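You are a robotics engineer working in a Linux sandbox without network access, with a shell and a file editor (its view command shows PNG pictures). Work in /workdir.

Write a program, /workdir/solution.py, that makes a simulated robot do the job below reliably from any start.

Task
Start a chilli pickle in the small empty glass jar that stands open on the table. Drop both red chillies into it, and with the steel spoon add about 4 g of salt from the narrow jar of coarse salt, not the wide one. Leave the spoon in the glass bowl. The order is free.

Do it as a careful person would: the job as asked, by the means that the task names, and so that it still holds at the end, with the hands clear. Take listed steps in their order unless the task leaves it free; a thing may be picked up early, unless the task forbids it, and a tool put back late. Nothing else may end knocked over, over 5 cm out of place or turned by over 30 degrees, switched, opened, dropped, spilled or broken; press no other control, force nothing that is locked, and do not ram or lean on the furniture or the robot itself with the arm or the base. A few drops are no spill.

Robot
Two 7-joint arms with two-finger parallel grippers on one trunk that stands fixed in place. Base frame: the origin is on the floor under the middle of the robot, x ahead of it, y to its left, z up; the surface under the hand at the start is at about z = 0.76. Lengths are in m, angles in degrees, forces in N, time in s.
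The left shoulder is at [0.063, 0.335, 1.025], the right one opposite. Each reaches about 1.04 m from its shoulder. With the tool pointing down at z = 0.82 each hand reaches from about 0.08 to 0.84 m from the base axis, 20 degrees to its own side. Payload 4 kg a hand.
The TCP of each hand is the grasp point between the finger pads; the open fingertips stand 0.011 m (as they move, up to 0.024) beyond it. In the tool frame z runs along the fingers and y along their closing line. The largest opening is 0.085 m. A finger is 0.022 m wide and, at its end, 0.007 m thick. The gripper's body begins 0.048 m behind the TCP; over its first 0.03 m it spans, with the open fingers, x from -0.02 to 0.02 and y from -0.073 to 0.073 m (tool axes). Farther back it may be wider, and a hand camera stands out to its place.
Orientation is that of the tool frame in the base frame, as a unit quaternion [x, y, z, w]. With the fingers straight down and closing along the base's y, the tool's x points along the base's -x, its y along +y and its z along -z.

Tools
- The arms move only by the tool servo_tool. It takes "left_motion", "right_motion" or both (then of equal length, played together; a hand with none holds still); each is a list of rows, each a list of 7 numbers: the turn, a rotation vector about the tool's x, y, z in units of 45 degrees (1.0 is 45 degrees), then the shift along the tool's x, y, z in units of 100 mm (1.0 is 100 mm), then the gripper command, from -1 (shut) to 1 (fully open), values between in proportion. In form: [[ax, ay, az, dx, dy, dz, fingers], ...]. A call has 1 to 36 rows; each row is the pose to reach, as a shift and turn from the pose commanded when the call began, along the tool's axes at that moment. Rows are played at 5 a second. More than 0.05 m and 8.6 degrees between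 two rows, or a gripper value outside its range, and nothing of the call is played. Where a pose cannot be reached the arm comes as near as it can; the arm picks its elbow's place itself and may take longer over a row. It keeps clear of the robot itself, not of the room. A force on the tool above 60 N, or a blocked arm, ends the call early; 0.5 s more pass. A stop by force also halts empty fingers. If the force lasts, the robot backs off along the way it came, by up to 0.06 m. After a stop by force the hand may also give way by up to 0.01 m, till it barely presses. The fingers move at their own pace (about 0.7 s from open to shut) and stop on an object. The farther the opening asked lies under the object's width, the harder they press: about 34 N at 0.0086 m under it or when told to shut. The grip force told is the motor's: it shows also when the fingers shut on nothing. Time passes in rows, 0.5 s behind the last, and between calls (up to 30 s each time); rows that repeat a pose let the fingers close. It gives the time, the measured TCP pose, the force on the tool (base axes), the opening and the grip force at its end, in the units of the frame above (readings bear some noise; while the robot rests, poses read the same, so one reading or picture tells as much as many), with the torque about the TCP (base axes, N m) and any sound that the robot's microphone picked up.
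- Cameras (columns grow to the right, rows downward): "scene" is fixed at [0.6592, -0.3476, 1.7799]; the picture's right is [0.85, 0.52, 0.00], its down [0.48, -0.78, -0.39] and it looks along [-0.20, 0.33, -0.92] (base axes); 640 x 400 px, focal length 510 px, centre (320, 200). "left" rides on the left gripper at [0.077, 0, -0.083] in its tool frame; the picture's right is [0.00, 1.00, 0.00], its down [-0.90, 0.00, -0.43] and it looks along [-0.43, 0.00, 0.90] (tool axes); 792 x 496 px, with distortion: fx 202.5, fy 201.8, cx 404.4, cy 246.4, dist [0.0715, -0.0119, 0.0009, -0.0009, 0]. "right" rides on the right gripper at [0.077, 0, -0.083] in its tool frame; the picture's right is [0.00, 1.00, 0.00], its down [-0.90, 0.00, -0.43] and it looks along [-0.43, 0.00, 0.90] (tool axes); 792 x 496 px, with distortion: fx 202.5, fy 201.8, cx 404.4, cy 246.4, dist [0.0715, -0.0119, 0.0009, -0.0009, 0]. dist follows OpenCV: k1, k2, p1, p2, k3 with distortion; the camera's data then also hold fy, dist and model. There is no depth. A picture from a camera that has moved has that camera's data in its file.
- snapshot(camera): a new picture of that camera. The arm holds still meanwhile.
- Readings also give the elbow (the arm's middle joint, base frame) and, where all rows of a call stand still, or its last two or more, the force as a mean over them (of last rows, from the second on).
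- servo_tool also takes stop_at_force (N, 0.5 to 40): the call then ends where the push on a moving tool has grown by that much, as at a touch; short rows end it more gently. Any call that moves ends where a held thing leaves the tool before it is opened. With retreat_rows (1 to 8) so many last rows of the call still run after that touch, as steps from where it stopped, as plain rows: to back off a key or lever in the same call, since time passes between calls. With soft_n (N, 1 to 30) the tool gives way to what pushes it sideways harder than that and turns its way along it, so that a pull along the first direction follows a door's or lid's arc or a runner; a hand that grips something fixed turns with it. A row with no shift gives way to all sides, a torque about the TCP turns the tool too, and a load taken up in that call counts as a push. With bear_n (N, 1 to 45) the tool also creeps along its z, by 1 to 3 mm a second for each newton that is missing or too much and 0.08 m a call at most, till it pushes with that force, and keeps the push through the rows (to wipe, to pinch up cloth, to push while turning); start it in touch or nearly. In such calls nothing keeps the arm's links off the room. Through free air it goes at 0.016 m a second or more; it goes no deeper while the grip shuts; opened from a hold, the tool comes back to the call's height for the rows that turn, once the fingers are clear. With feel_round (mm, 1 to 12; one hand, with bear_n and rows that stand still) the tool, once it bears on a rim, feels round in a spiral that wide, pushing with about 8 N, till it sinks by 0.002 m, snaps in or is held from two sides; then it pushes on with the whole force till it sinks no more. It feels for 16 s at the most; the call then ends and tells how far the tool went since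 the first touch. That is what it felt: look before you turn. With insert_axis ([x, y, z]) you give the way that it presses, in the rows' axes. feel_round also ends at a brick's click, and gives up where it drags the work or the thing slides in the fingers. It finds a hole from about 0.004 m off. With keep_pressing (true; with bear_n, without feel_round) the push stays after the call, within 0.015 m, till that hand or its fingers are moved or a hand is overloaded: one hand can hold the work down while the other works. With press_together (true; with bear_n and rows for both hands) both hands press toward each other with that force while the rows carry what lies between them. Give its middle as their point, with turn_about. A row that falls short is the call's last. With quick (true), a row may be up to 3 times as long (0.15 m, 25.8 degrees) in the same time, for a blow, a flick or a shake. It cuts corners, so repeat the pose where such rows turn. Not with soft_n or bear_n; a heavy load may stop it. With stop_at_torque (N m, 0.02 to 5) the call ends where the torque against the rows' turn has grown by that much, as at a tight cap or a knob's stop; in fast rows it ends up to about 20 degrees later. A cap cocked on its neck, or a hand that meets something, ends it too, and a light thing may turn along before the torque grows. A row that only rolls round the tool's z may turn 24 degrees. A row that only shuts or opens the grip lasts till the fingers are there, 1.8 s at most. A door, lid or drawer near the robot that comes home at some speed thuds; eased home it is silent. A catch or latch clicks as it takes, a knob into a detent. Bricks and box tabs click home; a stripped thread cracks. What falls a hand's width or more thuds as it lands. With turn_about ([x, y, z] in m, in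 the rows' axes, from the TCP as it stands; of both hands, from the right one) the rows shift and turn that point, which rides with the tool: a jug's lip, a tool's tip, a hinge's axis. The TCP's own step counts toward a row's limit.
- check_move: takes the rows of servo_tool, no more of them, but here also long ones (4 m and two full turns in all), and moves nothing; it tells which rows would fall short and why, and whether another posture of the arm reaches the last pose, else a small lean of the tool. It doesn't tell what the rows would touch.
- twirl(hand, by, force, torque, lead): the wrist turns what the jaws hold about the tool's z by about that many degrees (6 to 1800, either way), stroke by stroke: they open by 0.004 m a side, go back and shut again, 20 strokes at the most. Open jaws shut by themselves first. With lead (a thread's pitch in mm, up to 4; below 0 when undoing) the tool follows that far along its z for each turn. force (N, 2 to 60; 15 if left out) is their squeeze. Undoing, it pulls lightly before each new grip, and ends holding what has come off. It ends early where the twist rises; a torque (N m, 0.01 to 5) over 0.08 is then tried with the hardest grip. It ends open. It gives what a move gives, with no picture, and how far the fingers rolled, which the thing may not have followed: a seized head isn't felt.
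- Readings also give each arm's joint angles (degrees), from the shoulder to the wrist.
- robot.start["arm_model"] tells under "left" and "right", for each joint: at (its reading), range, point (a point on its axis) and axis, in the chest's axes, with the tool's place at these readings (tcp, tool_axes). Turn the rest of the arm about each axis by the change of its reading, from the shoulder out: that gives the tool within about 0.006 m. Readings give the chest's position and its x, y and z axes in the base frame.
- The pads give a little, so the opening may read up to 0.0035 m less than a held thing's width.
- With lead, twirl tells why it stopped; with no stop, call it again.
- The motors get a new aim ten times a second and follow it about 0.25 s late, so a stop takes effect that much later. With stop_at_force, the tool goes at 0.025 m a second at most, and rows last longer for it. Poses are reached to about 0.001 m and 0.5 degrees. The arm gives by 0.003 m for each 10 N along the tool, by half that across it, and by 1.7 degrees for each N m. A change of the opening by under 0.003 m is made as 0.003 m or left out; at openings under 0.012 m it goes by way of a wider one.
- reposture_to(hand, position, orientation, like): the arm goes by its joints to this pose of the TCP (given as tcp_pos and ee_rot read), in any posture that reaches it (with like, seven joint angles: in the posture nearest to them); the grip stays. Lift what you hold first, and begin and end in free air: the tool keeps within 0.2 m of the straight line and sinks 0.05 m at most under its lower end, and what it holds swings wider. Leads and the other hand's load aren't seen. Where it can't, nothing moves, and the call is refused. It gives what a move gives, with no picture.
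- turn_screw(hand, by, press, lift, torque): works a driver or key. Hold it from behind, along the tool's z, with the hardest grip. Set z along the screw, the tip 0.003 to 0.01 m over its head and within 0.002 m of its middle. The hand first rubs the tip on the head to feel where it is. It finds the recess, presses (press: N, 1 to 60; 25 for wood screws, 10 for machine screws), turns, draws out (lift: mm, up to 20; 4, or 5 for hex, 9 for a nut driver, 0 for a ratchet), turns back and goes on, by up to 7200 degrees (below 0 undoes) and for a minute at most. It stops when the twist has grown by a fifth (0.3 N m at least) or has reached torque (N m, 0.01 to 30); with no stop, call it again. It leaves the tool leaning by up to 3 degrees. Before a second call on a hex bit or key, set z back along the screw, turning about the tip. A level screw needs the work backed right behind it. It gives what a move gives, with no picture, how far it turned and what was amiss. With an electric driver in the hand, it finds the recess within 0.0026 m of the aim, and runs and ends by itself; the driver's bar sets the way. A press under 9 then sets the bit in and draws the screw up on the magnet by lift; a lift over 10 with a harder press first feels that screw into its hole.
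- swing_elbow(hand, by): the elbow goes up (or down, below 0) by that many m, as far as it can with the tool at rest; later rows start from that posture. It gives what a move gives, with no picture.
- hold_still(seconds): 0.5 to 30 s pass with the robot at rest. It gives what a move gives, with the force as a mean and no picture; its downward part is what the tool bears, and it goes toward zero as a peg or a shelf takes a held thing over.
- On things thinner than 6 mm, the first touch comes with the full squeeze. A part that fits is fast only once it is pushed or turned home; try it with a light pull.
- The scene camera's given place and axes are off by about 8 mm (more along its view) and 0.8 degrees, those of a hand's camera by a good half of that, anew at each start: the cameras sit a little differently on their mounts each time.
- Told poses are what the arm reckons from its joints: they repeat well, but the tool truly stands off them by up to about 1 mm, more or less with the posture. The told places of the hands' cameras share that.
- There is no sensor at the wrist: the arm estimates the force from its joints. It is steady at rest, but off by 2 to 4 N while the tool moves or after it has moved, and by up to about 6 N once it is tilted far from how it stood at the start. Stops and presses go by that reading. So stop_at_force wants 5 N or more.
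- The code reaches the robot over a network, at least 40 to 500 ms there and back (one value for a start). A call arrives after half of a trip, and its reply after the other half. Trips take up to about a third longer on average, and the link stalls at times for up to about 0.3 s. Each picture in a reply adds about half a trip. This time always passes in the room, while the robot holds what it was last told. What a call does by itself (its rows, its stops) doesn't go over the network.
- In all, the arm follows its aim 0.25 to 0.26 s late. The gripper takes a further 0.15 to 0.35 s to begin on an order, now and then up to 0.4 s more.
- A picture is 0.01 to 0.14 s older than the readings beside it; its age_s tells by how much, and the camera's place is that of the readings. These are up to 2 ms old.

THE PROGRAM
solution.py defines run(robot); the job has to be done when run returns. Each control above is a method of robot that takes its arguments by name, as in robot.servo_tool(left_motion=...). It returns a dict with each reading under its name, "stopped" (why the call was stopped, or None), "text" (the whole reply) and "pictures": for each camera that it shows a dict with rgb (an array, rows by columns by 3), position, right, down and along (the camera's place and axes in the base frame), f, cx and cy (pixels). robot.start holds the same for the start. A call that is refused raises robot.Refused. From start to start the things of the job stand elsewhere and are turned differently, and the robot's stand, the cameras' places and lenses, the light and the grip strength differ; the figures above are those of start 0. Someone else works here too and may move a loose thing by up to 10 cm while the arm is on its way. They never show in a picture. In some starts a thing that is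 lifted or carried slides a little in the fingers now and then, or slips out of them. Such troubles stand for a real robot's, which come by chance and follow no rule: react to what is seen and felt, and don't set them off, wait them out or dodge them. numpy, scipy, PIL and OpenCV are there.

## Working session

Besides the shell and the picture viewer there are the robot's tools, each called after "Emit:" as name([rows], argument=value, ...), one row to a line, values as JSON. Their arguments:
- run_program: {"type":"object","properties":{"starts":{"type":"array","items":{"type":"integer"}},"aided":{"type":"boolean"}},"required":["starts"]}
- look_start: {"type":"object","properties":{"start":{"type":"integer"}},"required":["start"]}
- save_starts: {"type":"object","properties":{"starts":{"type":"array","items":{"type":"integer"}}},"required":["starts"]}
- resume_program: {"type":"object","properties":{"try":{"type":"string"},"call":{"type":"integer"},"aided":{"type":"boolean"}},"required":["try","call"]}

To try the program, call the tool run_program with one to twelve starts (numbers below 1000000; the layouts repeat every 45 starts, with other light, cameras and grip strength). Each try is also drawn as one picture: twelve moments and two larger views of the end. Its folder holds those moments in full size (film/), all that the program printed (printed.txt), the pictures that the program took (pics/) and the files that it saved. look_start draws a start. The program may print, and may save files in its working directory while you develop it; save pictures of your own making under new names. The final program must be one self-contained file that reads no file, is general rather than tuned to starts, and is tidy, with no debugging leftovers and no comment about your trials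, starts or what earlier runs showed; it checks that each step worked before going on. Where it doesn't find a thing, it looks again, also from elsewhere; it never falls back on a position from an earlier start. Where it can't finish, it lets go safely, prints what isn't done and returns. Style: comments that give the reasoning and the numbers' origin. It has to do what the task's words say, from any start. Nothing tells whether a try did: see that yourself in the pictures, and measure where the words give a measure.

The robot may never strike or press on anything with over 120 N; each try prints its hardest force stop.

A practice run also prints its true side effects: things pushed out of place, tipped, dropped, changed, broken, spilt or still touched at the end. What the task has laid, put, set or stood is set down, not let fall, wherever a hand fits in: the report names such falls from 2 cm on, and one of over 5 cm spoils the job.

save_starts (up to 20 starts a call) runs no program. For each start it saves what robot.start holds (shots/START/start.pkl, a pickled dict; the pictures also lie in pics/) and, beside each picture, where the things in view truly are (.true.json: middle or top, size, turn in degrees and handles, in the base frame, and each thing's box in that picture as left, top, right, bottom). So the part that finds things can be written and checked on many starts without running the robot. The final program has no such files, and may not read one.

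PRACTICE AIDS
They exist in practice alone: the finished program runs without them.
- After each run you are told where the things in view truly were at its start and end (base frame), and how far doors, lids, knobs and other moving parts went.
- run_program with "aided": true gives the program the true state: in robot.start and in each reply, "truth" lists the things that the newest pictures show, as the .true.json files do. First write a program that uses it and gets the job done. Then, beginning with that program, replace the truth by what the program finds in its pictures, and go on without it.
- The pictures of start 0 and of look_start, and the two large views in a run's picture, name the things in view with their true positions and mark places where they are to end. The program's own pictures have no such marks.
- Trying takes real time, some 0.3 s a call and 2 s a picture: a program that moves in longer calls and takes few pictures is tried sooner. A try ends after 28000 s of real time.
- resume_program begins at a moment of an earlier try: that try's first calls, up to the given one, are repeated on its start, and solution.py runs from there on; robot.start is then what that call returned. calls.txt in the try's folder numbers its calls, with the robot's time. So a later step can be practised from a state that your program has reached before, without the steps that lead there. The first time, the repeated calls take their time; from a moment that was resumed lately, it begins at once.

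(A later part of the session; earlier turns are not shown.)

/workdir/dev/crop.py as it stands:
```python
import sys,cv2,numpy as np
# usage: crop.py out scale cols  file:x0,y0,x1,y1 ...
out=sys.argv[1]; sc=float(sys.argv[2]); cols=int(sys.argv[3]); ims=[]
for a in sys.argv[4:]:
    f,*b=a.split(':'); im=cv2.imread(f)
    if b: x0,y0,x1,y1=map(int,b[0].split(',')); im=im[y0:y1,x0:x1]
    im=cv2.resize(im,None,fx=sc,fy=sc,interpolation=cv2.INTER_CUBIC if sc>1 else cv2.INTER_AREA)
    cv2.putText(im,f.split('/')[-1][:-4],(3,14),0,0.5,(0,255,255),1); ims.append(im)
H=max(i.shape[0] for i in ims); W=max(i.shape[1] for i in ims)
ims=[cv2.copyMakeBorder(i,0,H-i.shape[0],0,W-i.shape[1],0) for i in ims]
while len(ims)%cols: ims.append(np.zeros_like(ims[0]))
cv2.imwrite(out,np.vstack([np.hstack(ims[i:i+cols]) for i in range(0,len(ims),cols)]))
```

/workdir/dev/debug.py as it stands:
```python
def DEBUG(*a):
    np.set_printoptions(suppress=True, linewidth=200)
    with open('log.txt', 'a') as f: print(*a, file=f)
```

View /workdir/view/a.png

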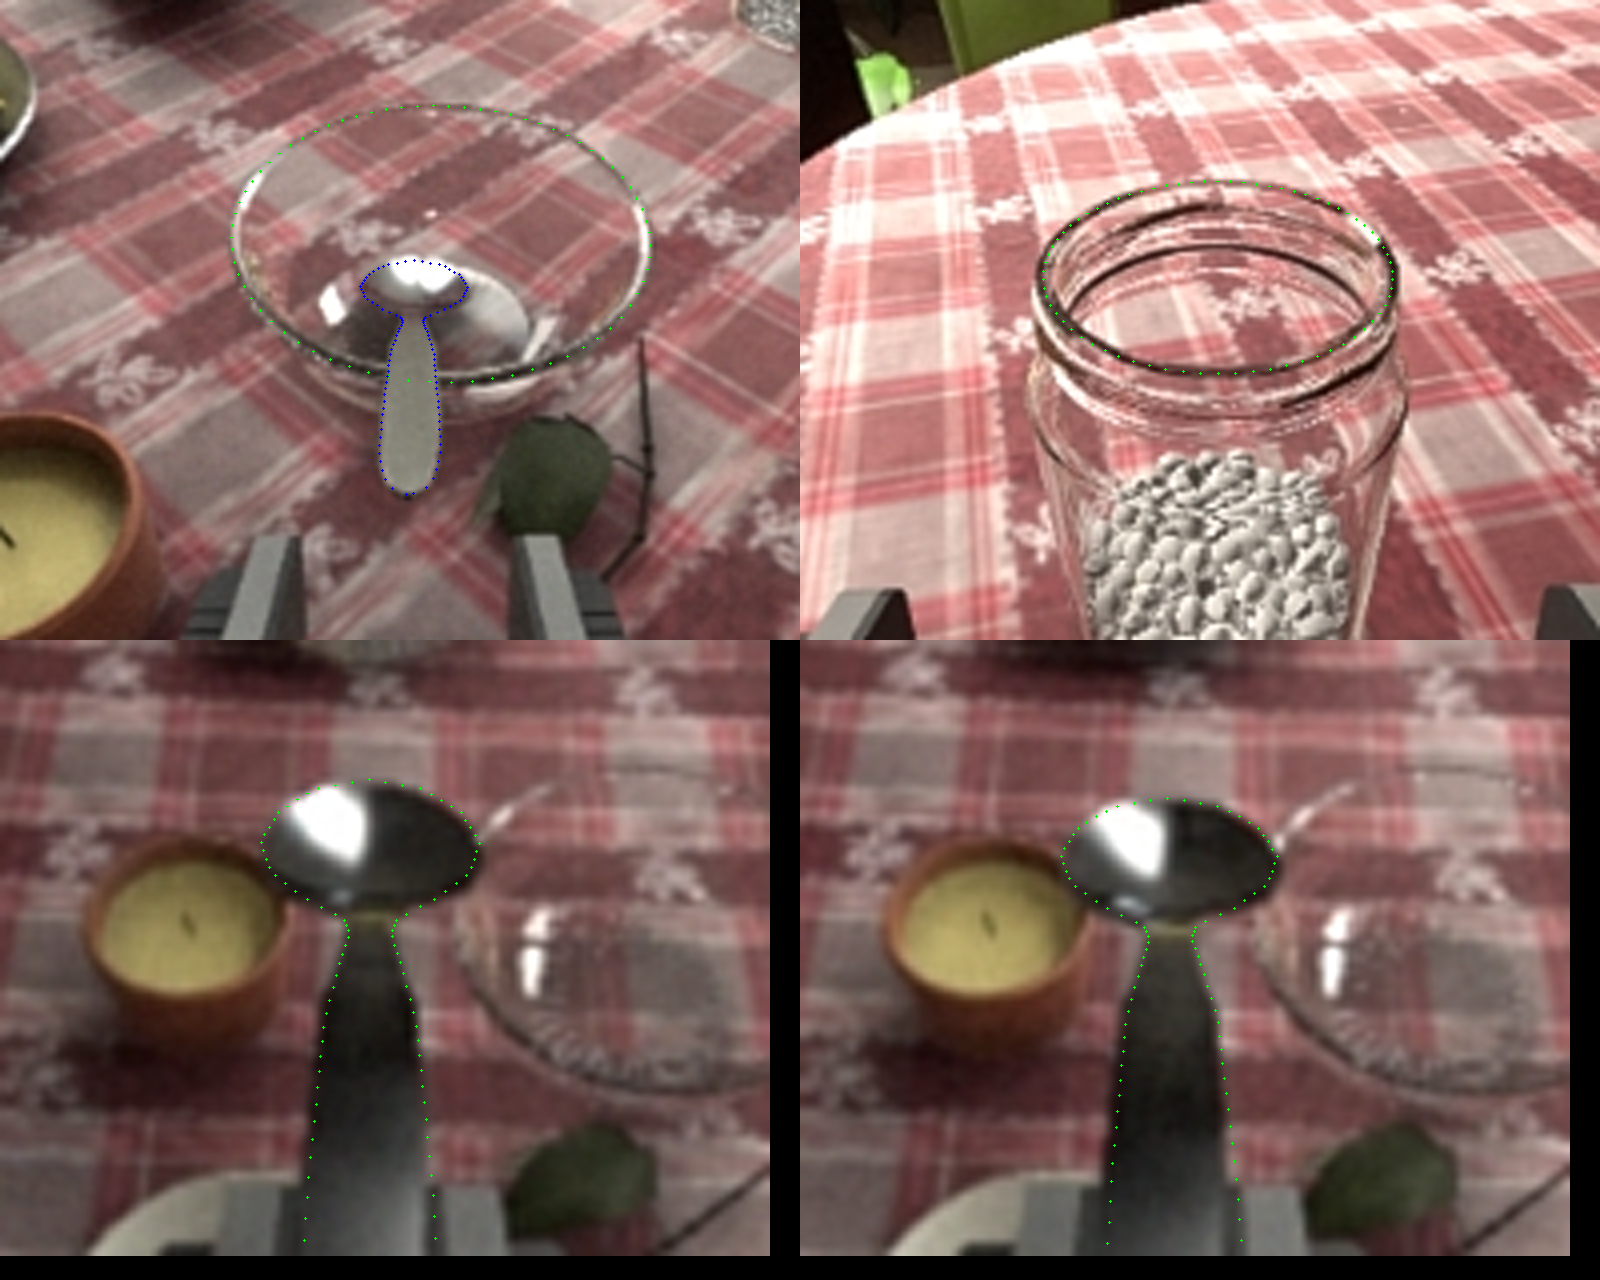

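Emit:
run_program(starts=[1,4,6,9], aided=true)

```text
start 1: the program crashed; ended at 77 s after 34 calls; force stops 0; side effects: salt jar is still touched; spoon is still touched; picture: runs/011_start1/film.png
truly, at the start (base frame, m): chilli middle [0.246, -0.189, 0.763], turned -167.0 degrees; empty jar middle [0.725, -0.021, 0.819], turned 24.0 degrees; chilli middle [0.318, -0.356, 0.764], turned -32.0 degrees; spoon middle [0.683, 0.16, 0.8], turned 13.0 degrees; salt jar middle [0.791, 0.277, 0.821], turned -130.0 degrees; glass bowl middle [0.638, 0.158, 0.787], turned -90.0 degrees; turmeric slice middle [0.519, -0.097, 0.773], turned -170.0 degrees; turmeric slice middle [0.497, -0.114, 0.767], turned 50.0 degrees; turmeric slice middle [0.526, -0.122, 0.769], turned -20.0 degrees; turmeric slice middle [0.502, -0.08, 0.768], turned 120.0 degrees; turmeric slice middle [0.517, -0.1, 0.768], turned -90.0 degrees; blue saucer middle [0.515, -0.105, 0.769], turned -90.0 degrees; chilli middle [0.509, -0.203, 0.764], turned -90.0 degrees; chilli middle [0.509, -0.273, 0.763], turned -95.0 degrees; ginger slice middle [0.499, 0.019, 0.768], turned -20.0 degrees; ginger slice middle [0.527, 0.009, 0.767], turned 50.0 degrees
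truly, at the end (base frame, m): chilli middle [0.246, -0.189, 0.763], turned -167.0 degrees; empty jar middle [0.725, -0.021, 0.819], turned 24.0 degrees; chilli middle [0.318, -0.356, 0.764], turned -32.0 degrees; spoon middle [0.605, -0.223, 1.025], turned -123.0 degrees; salt jar middle [0.79, 0.277, 0.951], turned -130.0 degrees; glass bowl middle [0.638, 0.158, 0.787], turned -90.0 degrees; steel bowl middle [0.83, 0.445, 0.815], turned -90.0 degrees; clay cup middle [0.725, 0.455, 0.78], turned -90.0 degrees; lemon wedge middle [0.582, 0.381, 0.77], turned -100.0 degrees; chilli middle [0.509, -0.273, 0.763], turned -95.0 degrees; chilli middle [0.508, -0.335, 0.763], turned -89.0 degrees; chilli middle [0.509, -0.203, 0.764], turned -90.0 degrees; lemon wedge middle [0.581, 0.43, 0.77], turned -83.0 degrees; garlic bulb middle [0.666, -0.365, 0.771], turned 35.0 degrees; lemon wedge middle [0.552, 0.381, 0.771], turned -88.0 degrees; leafy twig middle [0.634, 0.082, 0.766], turned -90.0 degrees
Traceback (most recent call last):
  File "solution.py", line 1246, in run
    upright, tilted = J.choose_station()
                      ~~~~~~~~~~~~~~~~^^
  File "solution.py", line 1213, in choose_station
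    raise GiveUp("the two hands have no place to work together")
<run_path>.GiveUp: the two hands have no place to work together

start 4: the program crashed; ended at 149 s after 69 calls; force stops 0; side effects: spilled 7 ml or g; salt jar was pushed out of place; salt jar is still touched; spoon is still touched; something was spilt; picture: runs/011_start4/film.png
truly, at the start (base frame, m): chilli middle [0.252, -0.004, 0.763], turned 149.0 degrees; empty jar middle [0.664, 0.085, 0.819], turned 146.0 degrees; chilli middle [0.261, -0.267, 0.764], turned -72.0 degrees; spoon middle [0.683, 0.26, 0.8], turned 13.0 degrees; salt jar middle [0.982, 0.264, 0.821], turned -75.0 degrees; glass bowl middle [0.638, 0.258, 0.787], turned -90.0 degrees; candle middle [0.49, 0.265, 0.782], turned -90.0 degrees; chilli middle [0.509, -0.103, 0.764], turned -90.0 degrees; turmeric slice middle [0.497, -0.014, 0.767], turned 50.0 degrees; ginger slice middle [0.504, 0.147, 0.773], turned -170.0 degrees; turmeric slice middle [0.519, 0.003, 0.773], turned -170.0 degrees; ginger slice middle [0.502, 0.148, 0.768], turned -90.0 degrees; turmeric slice middle [0.526, -0.022, 0.769], turned -20.0 degrees; chilli middle [0.509, -0.173, 0.763], turned -95.0 degrees; turmeric slice middle [0.502, 0.02, 0.768], turned 120.0 degrees; blue saucer middle [0.515, -0.005, 0.769], turned -90.0 degrees
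truly, at the end (base frame, m): chilli middle [0.252, -0.004, 0.763], turned 149.0 degrees; empty jar middle [0.712, 0.027, 0.819], turned 144.0 degrees; chilli middle [0.261, -0.267, 0.764], turned -72.0 degrees; spoon middle [0.598, -0.136, 0.984], turned -112.0 degrees; salt jar middle [0.619, 0.419, 0.973], turned -72.0 degrees; glass bowl middle [0.638, 0.258, 0.787], turned -90.0 degrees; lemon wedge middle [0.582, 0.481, 0.77], turned -100.0 degrees; lemon wedge middle [0.552, 0.481, 0.771], turned -88.0 degrees; lemon wedge middle [0.521, 0.481, 0.77], turned -85.0 degrees; lemon wedge middle [0.581, 0.53, 0.77], turned -83.0 degrees; lemon wedge middle [0.553, 0.53, 0.771], turned -91.0 degrees; steel plate middle [0.54, 0.505, 0.77], turned -90.0 degrees; lemon wedge middle [0.522, 0.527, 0.77], turned -98.0 degrees; clay cup middle [0.725, 0.555, 0.78], turned -90.0 degrees; candle middle [0.49, 0.265, 0.782], turned -90.0 degrees; chilli middle [0.509, -0.173, 0.763], turned -95.0 degrees
Traceback (most recent call last):
  File "solution.py", line 1262, in run
    keys, _ = J.come_to('right', 'empty jar', J.dump_options, skip=('empty jar',), steady=True, step=0.025, swing=5)
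              ~~~~~~~~~^^^^^^^^^^^^^^^^^^^^^^^^^^^^^^^^^^^^^^^^^^^^^^^^^^^^^^^^^^^^^^^^^^^^^^^^^^^^^^^^^^^^^^^^^^^^^
  File "solution.py", line 1029, in come_to
    self.find_again(name, hand)
    ~~~~~~~~~~~~~~~^^^^^^^^^^^^
  File "solution.py", line 1019, in find_again
    raise GiveUp("the %s is not to be seen" % name)
<run_path>.GiveUp: the empty jar is not to be seen

start 6: the program ran to its end; ended at 210 s after 109 calls; force stops 0; side effects: spilled 8 ml or g; something was spilt; picture: runs/011_start6/film.png
truly, at the start (base frame, m): chilli middle [0.272, -0.059, 0.763], turned 114.0 degrees; empty jar middle [0.783, -0.034, 0.819], turned 82.0 degrees; chilli middle [0.304, -0.275, 0.764], turned 122.0 degrees; spoon middle [0.683, 0.11, 0.8], turned 13.0 degrees; salt jar middle [0.954, 0.12, 0.821], turned -77.0 degrees; glass bowl middle [0.638, 0.108, 0.787], turned -90.0 degrees; candle middle [0.49, 0.115, 0.782], turned -90.0 degrees; lemon wedge middle [0.521, 0.331, 0.77], turned -85.0 degrees; ginger slice middle [0.504, -0.003, 0.773], turned -170.0 degrees; lemon wedge middle [0.552, 0.331, 0.771], turned -88.0 degrees; ginger slice middle [0.502, -0.002, 0.768], turned -90.0 degrees; lemon wedge middle [0.582, 0.331, 0.77], turned -100.0 degrees; lemon wedge middle [0.522, 0.377, 0.77], turned -98.0 degrees; ginger slice middle [0.533, -0.01, 0.768], turned 120.0 degrees; steel plate middle [0.54, 0.355, 0.77], turned -90.0 degrees; white saucer middle [0.515, -0.02, 0.769], turned -90.0 degrees
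truly, at the end (base frame, m): chilli middle [0.272, -0.059, 0.763], turned 114.0 degrees; empty jar middle [0.748, -0.066, 0.819], turned 56.0 degrees; chilli middle [0.304, -0.275, 0.764], turned 122.0 degrees; spoon middle [0.621, 0.07, 0.799], turned -112.0 degrees; salt jar middle [0.956, 0.12, 0.821], turned -77.0 degrees; glass bowl middle [0.638, 0.108, 0.787], turned -90.0 degrees; ginger slice middle [0.527, -0.041, 0.767], turned 50.0 degrees; ginger slice middle [0.533, -0.01, 0.768], turned 120.0 degrees; white saucer middle [0.515, -0.02, 0.769], turned -90.0 degrees; leafy twig middle [0.634, 0.032, 0.766], turned -90.0 degrees; turmeric slice middle [0.519, -0.147, 0.773], turned -170.0 degrees; turmeric slice middle [0.517, -0.15, 0.768], turned -90.0 degrees; blue saucer middle [0.515, -0.155, 0.769], turned -90.0 degrees; turmeric slice middle [0.526, -0.172, 0.769], turned -20.0 degrees; candle middle [0.49, 0.115, 0.782], turned -90.0 degrees; lemon wedge middle [0.521, 0.331, 0.77], turned -85.0 degrees

start 9: the program crashed; ended at 101 s after 50 calls; force stops 0; side effects: spilled 6 ml or g; salt jar was pushed out of place; salt jar is still touched; spoon is still touched; something was spilt; picture: runs/011_start9/film.png
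truly, at the start (base frame, m): chilli middle [0.29, -0.145, 0.763], turned -90.0 degrees; empty jar middle [0.819, 0.101, 0.819], turned -75.0 degrees; chilli middle [0.351, -0.072, 0.764], turned 135.0 degrees; spoon middle [0.683, 0.21, 0.8], turned 13.0 degrees; salt jar middle [0.81, 0.363, 0.821], turned 168.0 degrees; glass bowl middle [0.638, 0.208, 0.787], turned -90.0 degrees; turmeric slice middle [0.497, -0.064, 0.767], turned 50.0 degrees; turmeric slice middle [0.519, -0.047, 0.773], turned -170.0 degrees; turmeric slice middle [0.526, -0.072, 0.769], turned -20.0 degrees; chilli middle [0.509, -0.153, 0.764], turned -90.0 degrees; blue saucer middle [0.515, -0.055, 0.769], turned -90.0 degrees; turmeric slice middle [0.517, -0.05, 0.768], turned -90.0 degrees; turmeric slice middle [0.502, -0.03, 0.768], turned 120.0 degrees; chilli middle [0.509, -0.223, 0.763], turned -95.0 degrees; ginger slice middle [0.499, 0.069, 0.768], turned -20.0 degrees; ginger slice middle [0.527, 0.059, 0.767], turned 50.0 degrees
truly, at the end (base frame, m): chilli middle [0.29, -0.145, 0.763], turned -90.0 degrees; empty jar middle [0.819, 0.101, 0.819], turned -75.0 degrees; chilli middle [0.351, -0.072, 0.764], turned 135.0 degrees; spoon middle [0.724, -0.089, 1.005], turned -96.0 degrees; salt jar middle [0.739, 0.08, 0.982], turned 113.0 degrees; glass bowl middle [0.638, 0.208, 0.787], turned -90.0 degrees; red pepper spike middle [0.745, -0.149, 0.77], turned -90.0 degrees; leafy twig middle [0.634, 0.132, 0.766], turned -90.0 degrees; chopstick middle [0.85, -0.165, 0.77], turned -131.0 degrees; chopstick middle [0.893, -0.136, 0.77], turned -128.0 degrees; ginger slice middle [0.533, 0.09, 0.768], turned 120.0 degrees; ginger slice middle [0.527, 0.059, 0.767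], turned 50.0 degrees; white saucer middle [0.515, 0.08, 0.769], turned -90.0 degrees; chopping board middle [0.887, -0.122, 0.764], turned -92.0 degrees; ginger slice middle [0.504, 0.098, 0.773], turned -170.0 degrees; ginger slice middle [0.502, 0.098, 0.768], turned -90.0 degrees
Traceback (most recent call last):
  File "solution.py", line 1260, in run
    J.go_best('left', [(0, [J.holding('left', pose((0.62, 0.42, 1.04), axes(UP, heading(5))))])], steady=True)
    ~~~~~~~~~^^^^^^^^^^^^^^^^^^^^^^^^^^^^^^^^^^^^^^^^^^^^^^^^^^^^^^^^^^^^^^^^^^^^^^^^^^^^^^^^^^^^^^^^^^^^^^^^^
  File "solution.py", line 931, in go_best
    index = self.reach(hand, options, **more)
  File "solution.py", line 557, in reach
    raise GiveUp("the %s hand has no level way to the place" % hand)
<run_path>.GiveUp: the left hand has no level way to the place
```

```bash
cd /workdir; for s in 6 4 9 1; do echo == $s; cat $(find runs/011_start$s -name log.txt) | cut -c1-170; done; ls runs/011_start6 runs/011_start6/pics | grep -v json | tr '\n' ' '
```

```text
== 6
salt jar [0.9552 0.12   0.8835] 0.59
glass bowl [0.6398 0.1076 0.8114] 0.51
empty jar [ 0.7851 -0.0343  0.878 ] 0.59
survey 15.4 [-2, 33, -9, 87, -7, 13, 15] [4, 23, -9, 104, -23, 7, 30] 0.0851 0.0851
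   spoon [ 6.8743  6.29    0.0581 24.2957  0.0006] 0.55
   check glass bowl [-0.0013  0.0004  0.    ] 0.57
   spoon [ 6.5488  5.8324  0.0606 25.076  -0.0012] 0.36
   elbow right [-0.043  0.15   0.046] [  8.  44. -12. 133.  33. -58.   6.] (np.float64(0.00040925272411103635), np.float64(0.14528767889551375)) 51.1
   check glass bowl [0.0025 0.0001 0.    ] 0.56
   spoon [225.3405   7.0242   0.0598  24.4891   0.0004] 0.35
spoon 59.7 [-11, -1, -10, 121, -1, 20, 1] [-36, 32, -8, 112, 99, -73, -38] 0.0851 0.0131
   held spoon [ 0.0014  0.0001 -0.0186 -0.5271  0.0085] 0.26
   check salt jar [0.0007 0.0001 0.    ] 0.54
jar 69.6 [12, 61, -1, 64, 2, -15, 0] [-36, 32, -8, 112, 99, -73, -38] 0.0755 0.0131
   held jar [ 0.0681 -0.0002 -0.0247 20.4889] 0.49 [0.49, 0.36, 0.28, 0.36, 0.34, 0.29, 0.36]
   stations [0.2 0.3 0.3 0.3 0.3 0.3] [0.66 0.08 1.04] -23
tilted 75.6 [22, 29, -7, 94, 38, 24, 43] [-36, 32, -8, 112, 99, -73, -38] 0.0755 0.0131
   held jar [ 0.0682 -0.0007 -0.0243 20.8943] 0.49 [0.49, 0.49, 0.49, 0.37, 0.22, 0.24, 0.22]
   held spoon [ 0.0045  0.0004 -0.0168 -2.7148  0.0166] 0.3
scooped 88.2 [22, 29, -7, 94, 38, 24, 43] [-21, 48, -21, 114, 80, -68, -16] 0.0755 0.0131
   check empty jar [-0.0003  0.0023  0.    ] 0.18
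   again empty jar [ 0.7831 -0.0341  0.878 ] 0.48
   elbow right [-0.017  0.116  0.027] [-14.  26. -22. 103. -73.  24. 102.] (np.float64(0.0006514321994983563), np.float64(0.19690095152981965)) 109.0
   again empty jar [ 0.7811 -0.0335  0.878 ] 0.35
   elbow right [0.014 0.107 0.018] [ -12.   60.   -9.  102. -117.   72.  167.] (np.float64(0.0006826416688049868), np.float64(0.05198789158772078)) 114.6
   check empty jar [0.0014 0.0029 0.    ] 0.24
dumped 120.5 [-8, 31, 7, 138, 12, -58, -7] [1, 41, -4, 93, -85, 34, 9] 0.0755 0.0131
count 124.1 [-8, 31, 7, 138, 12, -58, -7] [22, 49, 1, 72, -65, 25, -9] 0.0755 0.0131
   elbow right [0.108 0.249 0.119] [-41.  33. -16. 112. -79.  69. 141.] (np.float64(0.0007348469228349178), np.float64(0.06865724868089292)) 131.1
tilted 136.6 [21, 29, -9, 94, 39, 25, 42] [-41, 33, -16, 112, -79, 69, 141] 0.0755 0.0131
   held jar [ 0.0684 -0.001  -0.0238 20.7667] 0.48 [0.48, 0.42, 0.34, 0.48, 0.22, 0.33, 0.2]
   held spoon [ 0.0065  0.001  -0.0178 -3.4661  0.2322] 0.3
scooped 148.1 [21, 29, -8, 94, 39, 25, 42] [-24, 52, -27, 114, -100, 64, 167] 0.0755 0.0131
dumped 169.0 [-8, 31, 8, 138, 13, -59, -7] [-51, 61, -61, 122, 17, -3, 165] 0.0755 0.0131
   elbow right [0.111 0.271 0.152] [-38.  32. -11. 112. -80.  72. 141.] (np.float64(0.0007810249675907216), np.float64(0.2848497153818845)) 177.2
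   held jar [ 0.068  -0.0007 -0.0241 20.5166] 0.48 [0.48, 0.48, 0.47, 0.21, 0.36, 0.18, 0.21]
back 191.7 [13, 56, 1, 86, 2, -31, -2] [-38, 32, -11, 112, -80, 72, 141] 0.0851 0.0131
   held spoon [ 0.0054  0.001  -0.0204 -1.9388  0.3395] 0.29
   check glass bowl [-0.002  -0.0005  0.    ] 0.41
laid 210.0 [4, -2, 4, 122, -1, 20, 1] [-9, 43, -18, 115, -102, 48, 159] 0.0851 0.036
   spoon [247.64     0.0786   0.0558  24.4972   0.0003] 0.44
[{'name': 'empty jar', 'centre': [0.749, -0.066, 0.819], 'size': [0.08, 0.08, 0.118], 'yaw': 56.0, 'tilt': 0, 'foot_top_z': [0.76, 0.878]}, {'name': 'spoon', 'centre': [0
== 4
salt jar [0.9808 0.2627 0.8835] 0.41
glass bowl [0.6384 0.2568 0.8114] 0.5
empty jar [0.6631 0.0844 0.878 ] 0.57
survey 17.0 [-2, 32, -9, 87, -9, 13, 16] [3, 23, -11, 104, -23, 6, 31] 0.0853 0.0853
   spoon [ 6.955   6.2383  0.0557 24.261   0.0003] 0.44
   check glass bowl [-0.0003 -0.0001  0.    ] 0.62
   spoon [ 6.1196  5.8931  0.0586 24.4696 -0.0005] 0.38
   elbow right [-0.032  0.012  0.019] [ 40.  47. -11. 121.  -7. -53.  10.] (np.float64(0.0009887692252141915), np.float64(0.2842457932617728)) 56.4
   check glass bowl [-0.0008 -0.0005  0.    ] 0.61
   spoon [219.0775   5.8239   0.0595  26.0872   0.0005] 0.33
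spoon 66.7 [-16, -1, -15, 121, -1, 20, 1] [-33, 32, -4, 112, 98, -75, -38] 0.0853 0.0132
   held spoon [ 0.0016  0.0004 -0.0148 -7.9512 -0.372 ] 0.13
   check salt jar [-0.0004  0.0007  0.    ] 0.59
jar 79.4 [21, 64, 27, 61, -35, -9, 7] [-33, 32, -4, 112, 98, -75, -38] 0.0752 0.0132
   held jar [ 0.0677 -0.0002 -0.0212 20.4853] 0.46 [0.46, 0.35, 0.22, 0.4, 0.35, 0.42, 0.42]
   stations [0.2 0.2 0.2 0.2 0.3 0.4] [0.66 0.08 1.04] -23
tilted 86.3 [21, 28, -9, 94, 38, 25, 43] [-33, 32, -4, 112, 98, -75, -38] 0.0741 0.0132
   held jar [ 0.0631  0.0003 -0.0219 22.1522] 0.51 [0.51, 0.51, 0.51, 0.43, 0.51, 0.25, 0.23]
   held spoon [ 0.0005 -0.0001 -0.0126 -8.0915 -0.1058] 0.17
scooped 101.5 [21, 28, -9, 94, 38, 25, 43] [-16, 44, -16, 115, 78, -67, -19] 0.0741 0.0132
   check empty jar [-0.0005 -0.0011  0.    ] 0.17
   again empty jar [0.6606 0.0827 0.878 ] 0.34
   again empty jar [ 0.6424 -0.0219  0.878 ] 0.3
   check empty jar [0.0117 0.0114 0.    ] 0.02
   again empty jar [0.6839 0.0539 0.878 ] 0.31
   again empty jar [ 0.5012 -0.055   0.878 ] 0.23
   elbow right [ 0.04  -0.061  0.045] [ -53.  -32.  -84.  131.  117.   -5. -153.] (np.float64(0.000592235578968158), np.float64(0.17731708682922376)) 144.8
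   again empty jar [ 0.4018 -0.0643  0.878 ] 0.26
   again empty jar [ 0.4619 -0.1568  0.878 ] 0.23
== 9
salt jar [0.8108 0.3613 0.8835] 0.37
glass bowl [0.6386 0.2067 0.8114] 0.41
empty jar [0.8195 0.1008 0.878 ] 0.57
survey 15.4 [-8, 34, -18, 87, 15, 14, -4] [2, 23, -12, 104, -14, 6, 22] 0.0853 0.0853
   spoon [ 6.7992  6.5156  0.0589 24.7835  0.0005] 0.6
   check glass bowl [-0.0002 -0.0001  0.    ] 0.56
   spoon [ 6.5753  6.39    0.0599 23.9679 -0.0002] 0.43
   check glass bowl [-0.0009  0.001   0.    ] 0.51
   spoon [217.2355   5.901    0.0561  22.3119   0.0008] 0.44
spoon 60.1 [-29, -1, -28, 121, -3, 20, 4] [-34, 32, -6, 112, 99, -74, -38] 0.0853 0.0127
   held spoon [ 0.0022 -0.0007 -0.0202 -2.0871 -0.0651] 0.23
   elbow left [0.05  0.096 0.025] [  34.   58.   12.   80.   77.   60. -133.] (np.float64(0.0007400039468364648), np.float64(0.21843743886185774)) 65.7
   check salt jar [0.0003 0.0021 0.    ] 0.56
jar 72.5 [25, 58, 13, 73, 78, 54, -124] [-34, 32, -6, 112, 99, -74, -38] 0.0755 0.0127
   held jar [ 0.0677 -0.0006 -0.0249 20.9028] 0.41 [0.41, 0.3, 0.2, 0.23, 0.1, 0.16, 0.2]
   stations [1.9 2.  3.2 3.6 4.3 5.5] [0.74 0.08 1.04] -5
tilted 79.0 [56, 48, 54, 74, 152, -39, -105] [-34, 32, -6, 112, 99, -74, -38] 0.0755 0.0127
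   held jar [ 0.0678 -0.0002 -0.024  21.1234] 0.41 [0.41, 0.41, 0.19, 0.19, 0.3, 0.18, 0.3]
   held spoon [ 0.005  -0.     -0.0199 -3.1924  0.2701] 0.27
scooped 91.7 [56, 48, 54, 75, 152, -39, -105] [-14, 66, -15, 61, 104, -82, -55] 0.0755 0.0127
== 1
salt jar [0.7907 0.2761 0.8835] 0.58
glass bowl [0.6386 0.1574 0.8114] 0.48
empty jar [ 0.725  -0.0209  0.878 ] 0.6
survey 16.6 [-1, 32, -7, 87, -11, 13, 18] [2, 23, -13, 104, -12, 6, 21] 0.0853 0.0853
   spoon [ 6.6951  6.4984  0.0574 24.6654  0.0005] 0.52
   check glass bowl [-0.0004 -0.      0.    ] 0.58
   spoon [ 6.4202  5.6679  0.0589 24.7537 -0.0007] 0.3
   elbow right [-0.048  0.121  0.039] [ 12.  46. -13. 128.  32. -54.   4.] (np.float64(0.0006924978535369849), np.float64(0.07866166080457312)) 55.2
   check glass bowl [-0.0002  0.0005  0.    ] 0.67
   spoon [229.2529   5.8127   0.0604  25.4175   0.0009] 0.32
spoon 65.6 [-13, -1, -12, 121, -2, 20, 2] [-36, 32, -9, 112, 100, -73, -38] 0.0853 0.0133
   held spoon [ 0.0033 -0.0005 -0.0171 -0.4407 -0.2106] 0.25
   check salt jar [0.     0.0019 0.    ] 0.63
jar 76.9 [38, 62, 28, 60, 47, 59, -106] [-36, 32, -9, 112, 99, -72, -38] 0.0747 0.0133
   held jar [ 0.0668 -0.0003 -0.0281 26.9179] 0.46 [0.46, 0.46, 0.46, 0.26, 0.26, 0.19, 0.39]
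   stations [1006.7 1007.7 1008.7 1008.9 1009.4 1009.7] [0.58 0.16 1.04] -4
runs/011_start6: calls.txt film film.png log.txt pics printed.txt solution.py  runs/011_start6/pics: 000_left.png 000_right.png 000_scene.png 003_left.png 006_right.png 008_right.png 010_left.png 014_left.png 029_right.png 036_right.png 038_left.png 043_left.png 047_left.png 048_right.png 050_left.png 056_left.png 058_left.png 061_right.png 066_right.png 070_right.png 073_right.png 077_right.png 082_right.png 089_left.png 090_right.png 092_left.png 097_left.png 099_left.png 101_right.png 115_left.png 122_left.png 124_left.png 126_right.png 128_right.png 134_right.png 135_scene.png 
```

View /workdir/runs/011_start6/film.png

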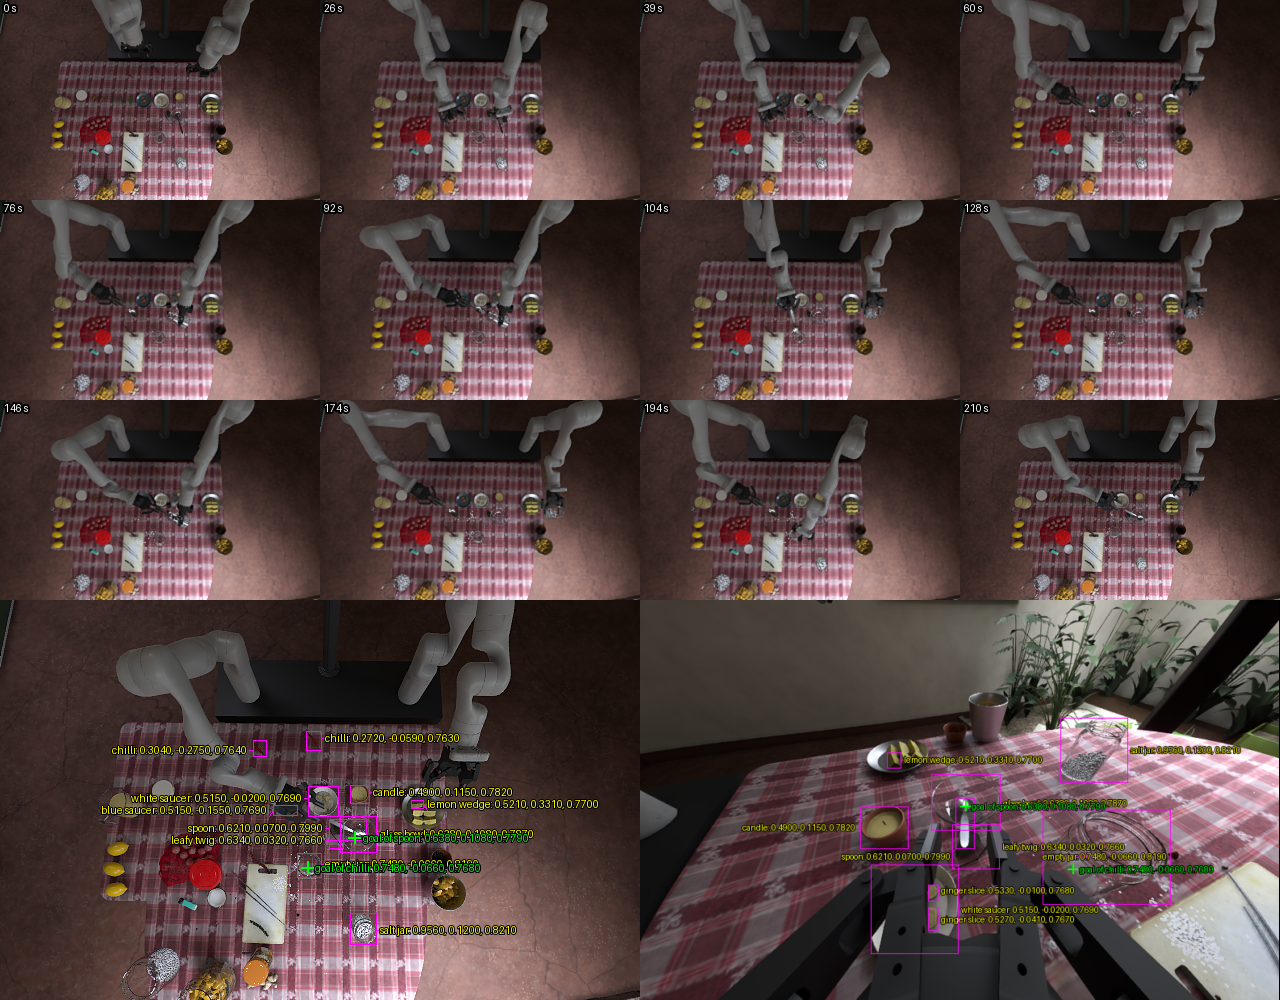

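```bash
cd /workdir
P=runs/011_start6/pics; python3 dev/crop.py view/a.png 1 2 $P/050_left.png $P/056_left.png $P/058_left.png $P/061_right.png $P/097_left.png $P/099_left.png
```

```text
(no output)
```

View /workdir/view/a.png

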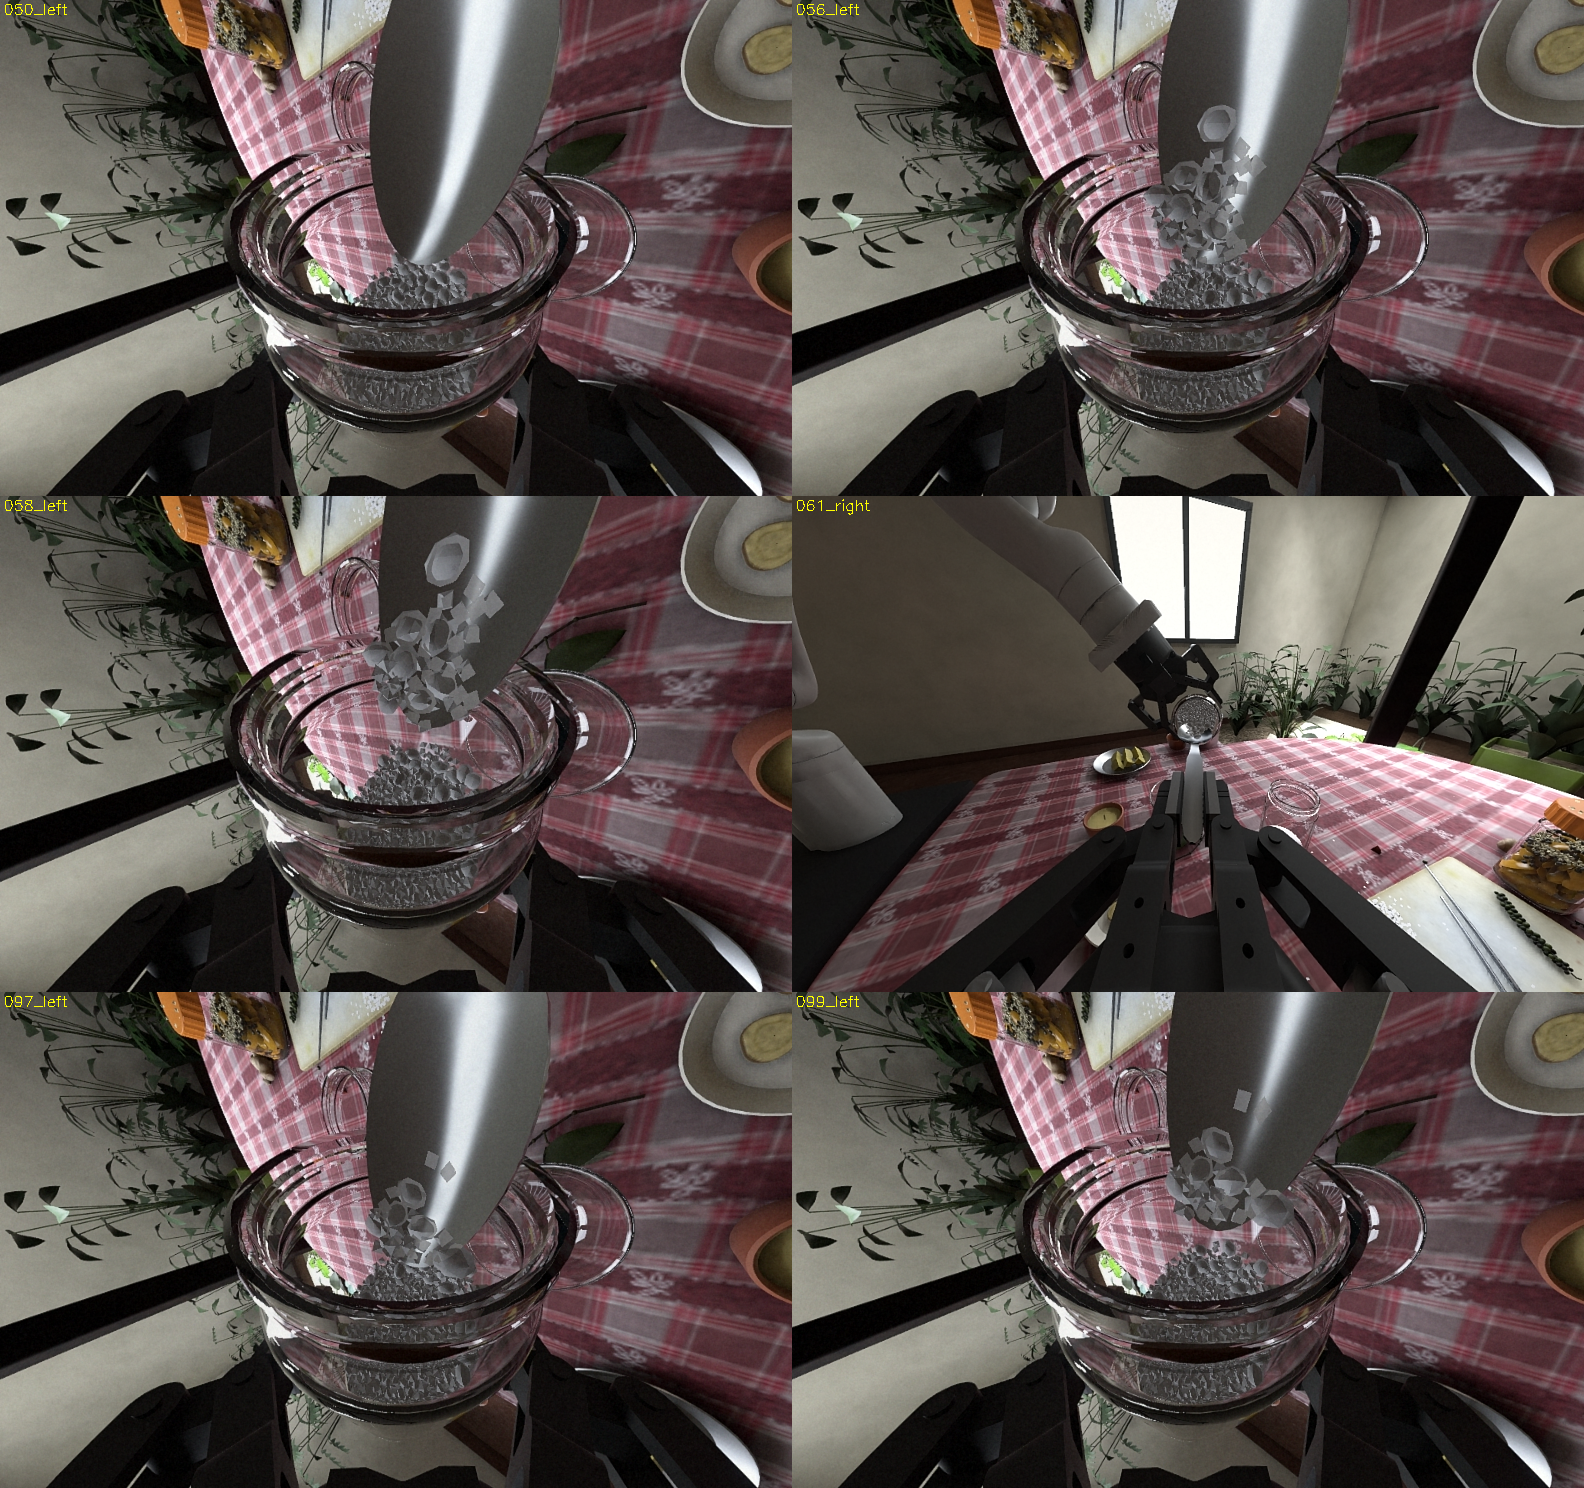

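```bash
cd /workdir && P=runs/011_start6/pics; python3 dev/crop.py view/a.png 3.2 2 $P/058_left.png:320,20,560,260 $P/099_left.png:320,60,560,300 $P/056_left.png:320,60,560,300 $P/097_left.png:320,60,560,300; python3 dev/crop.py view/b.png 1 2 $P/066_right.png $P/077_right.png $P/082_right.png $P/122_left.png $P/124_left.png $P/126_right.png
```

```text
(no output)
```

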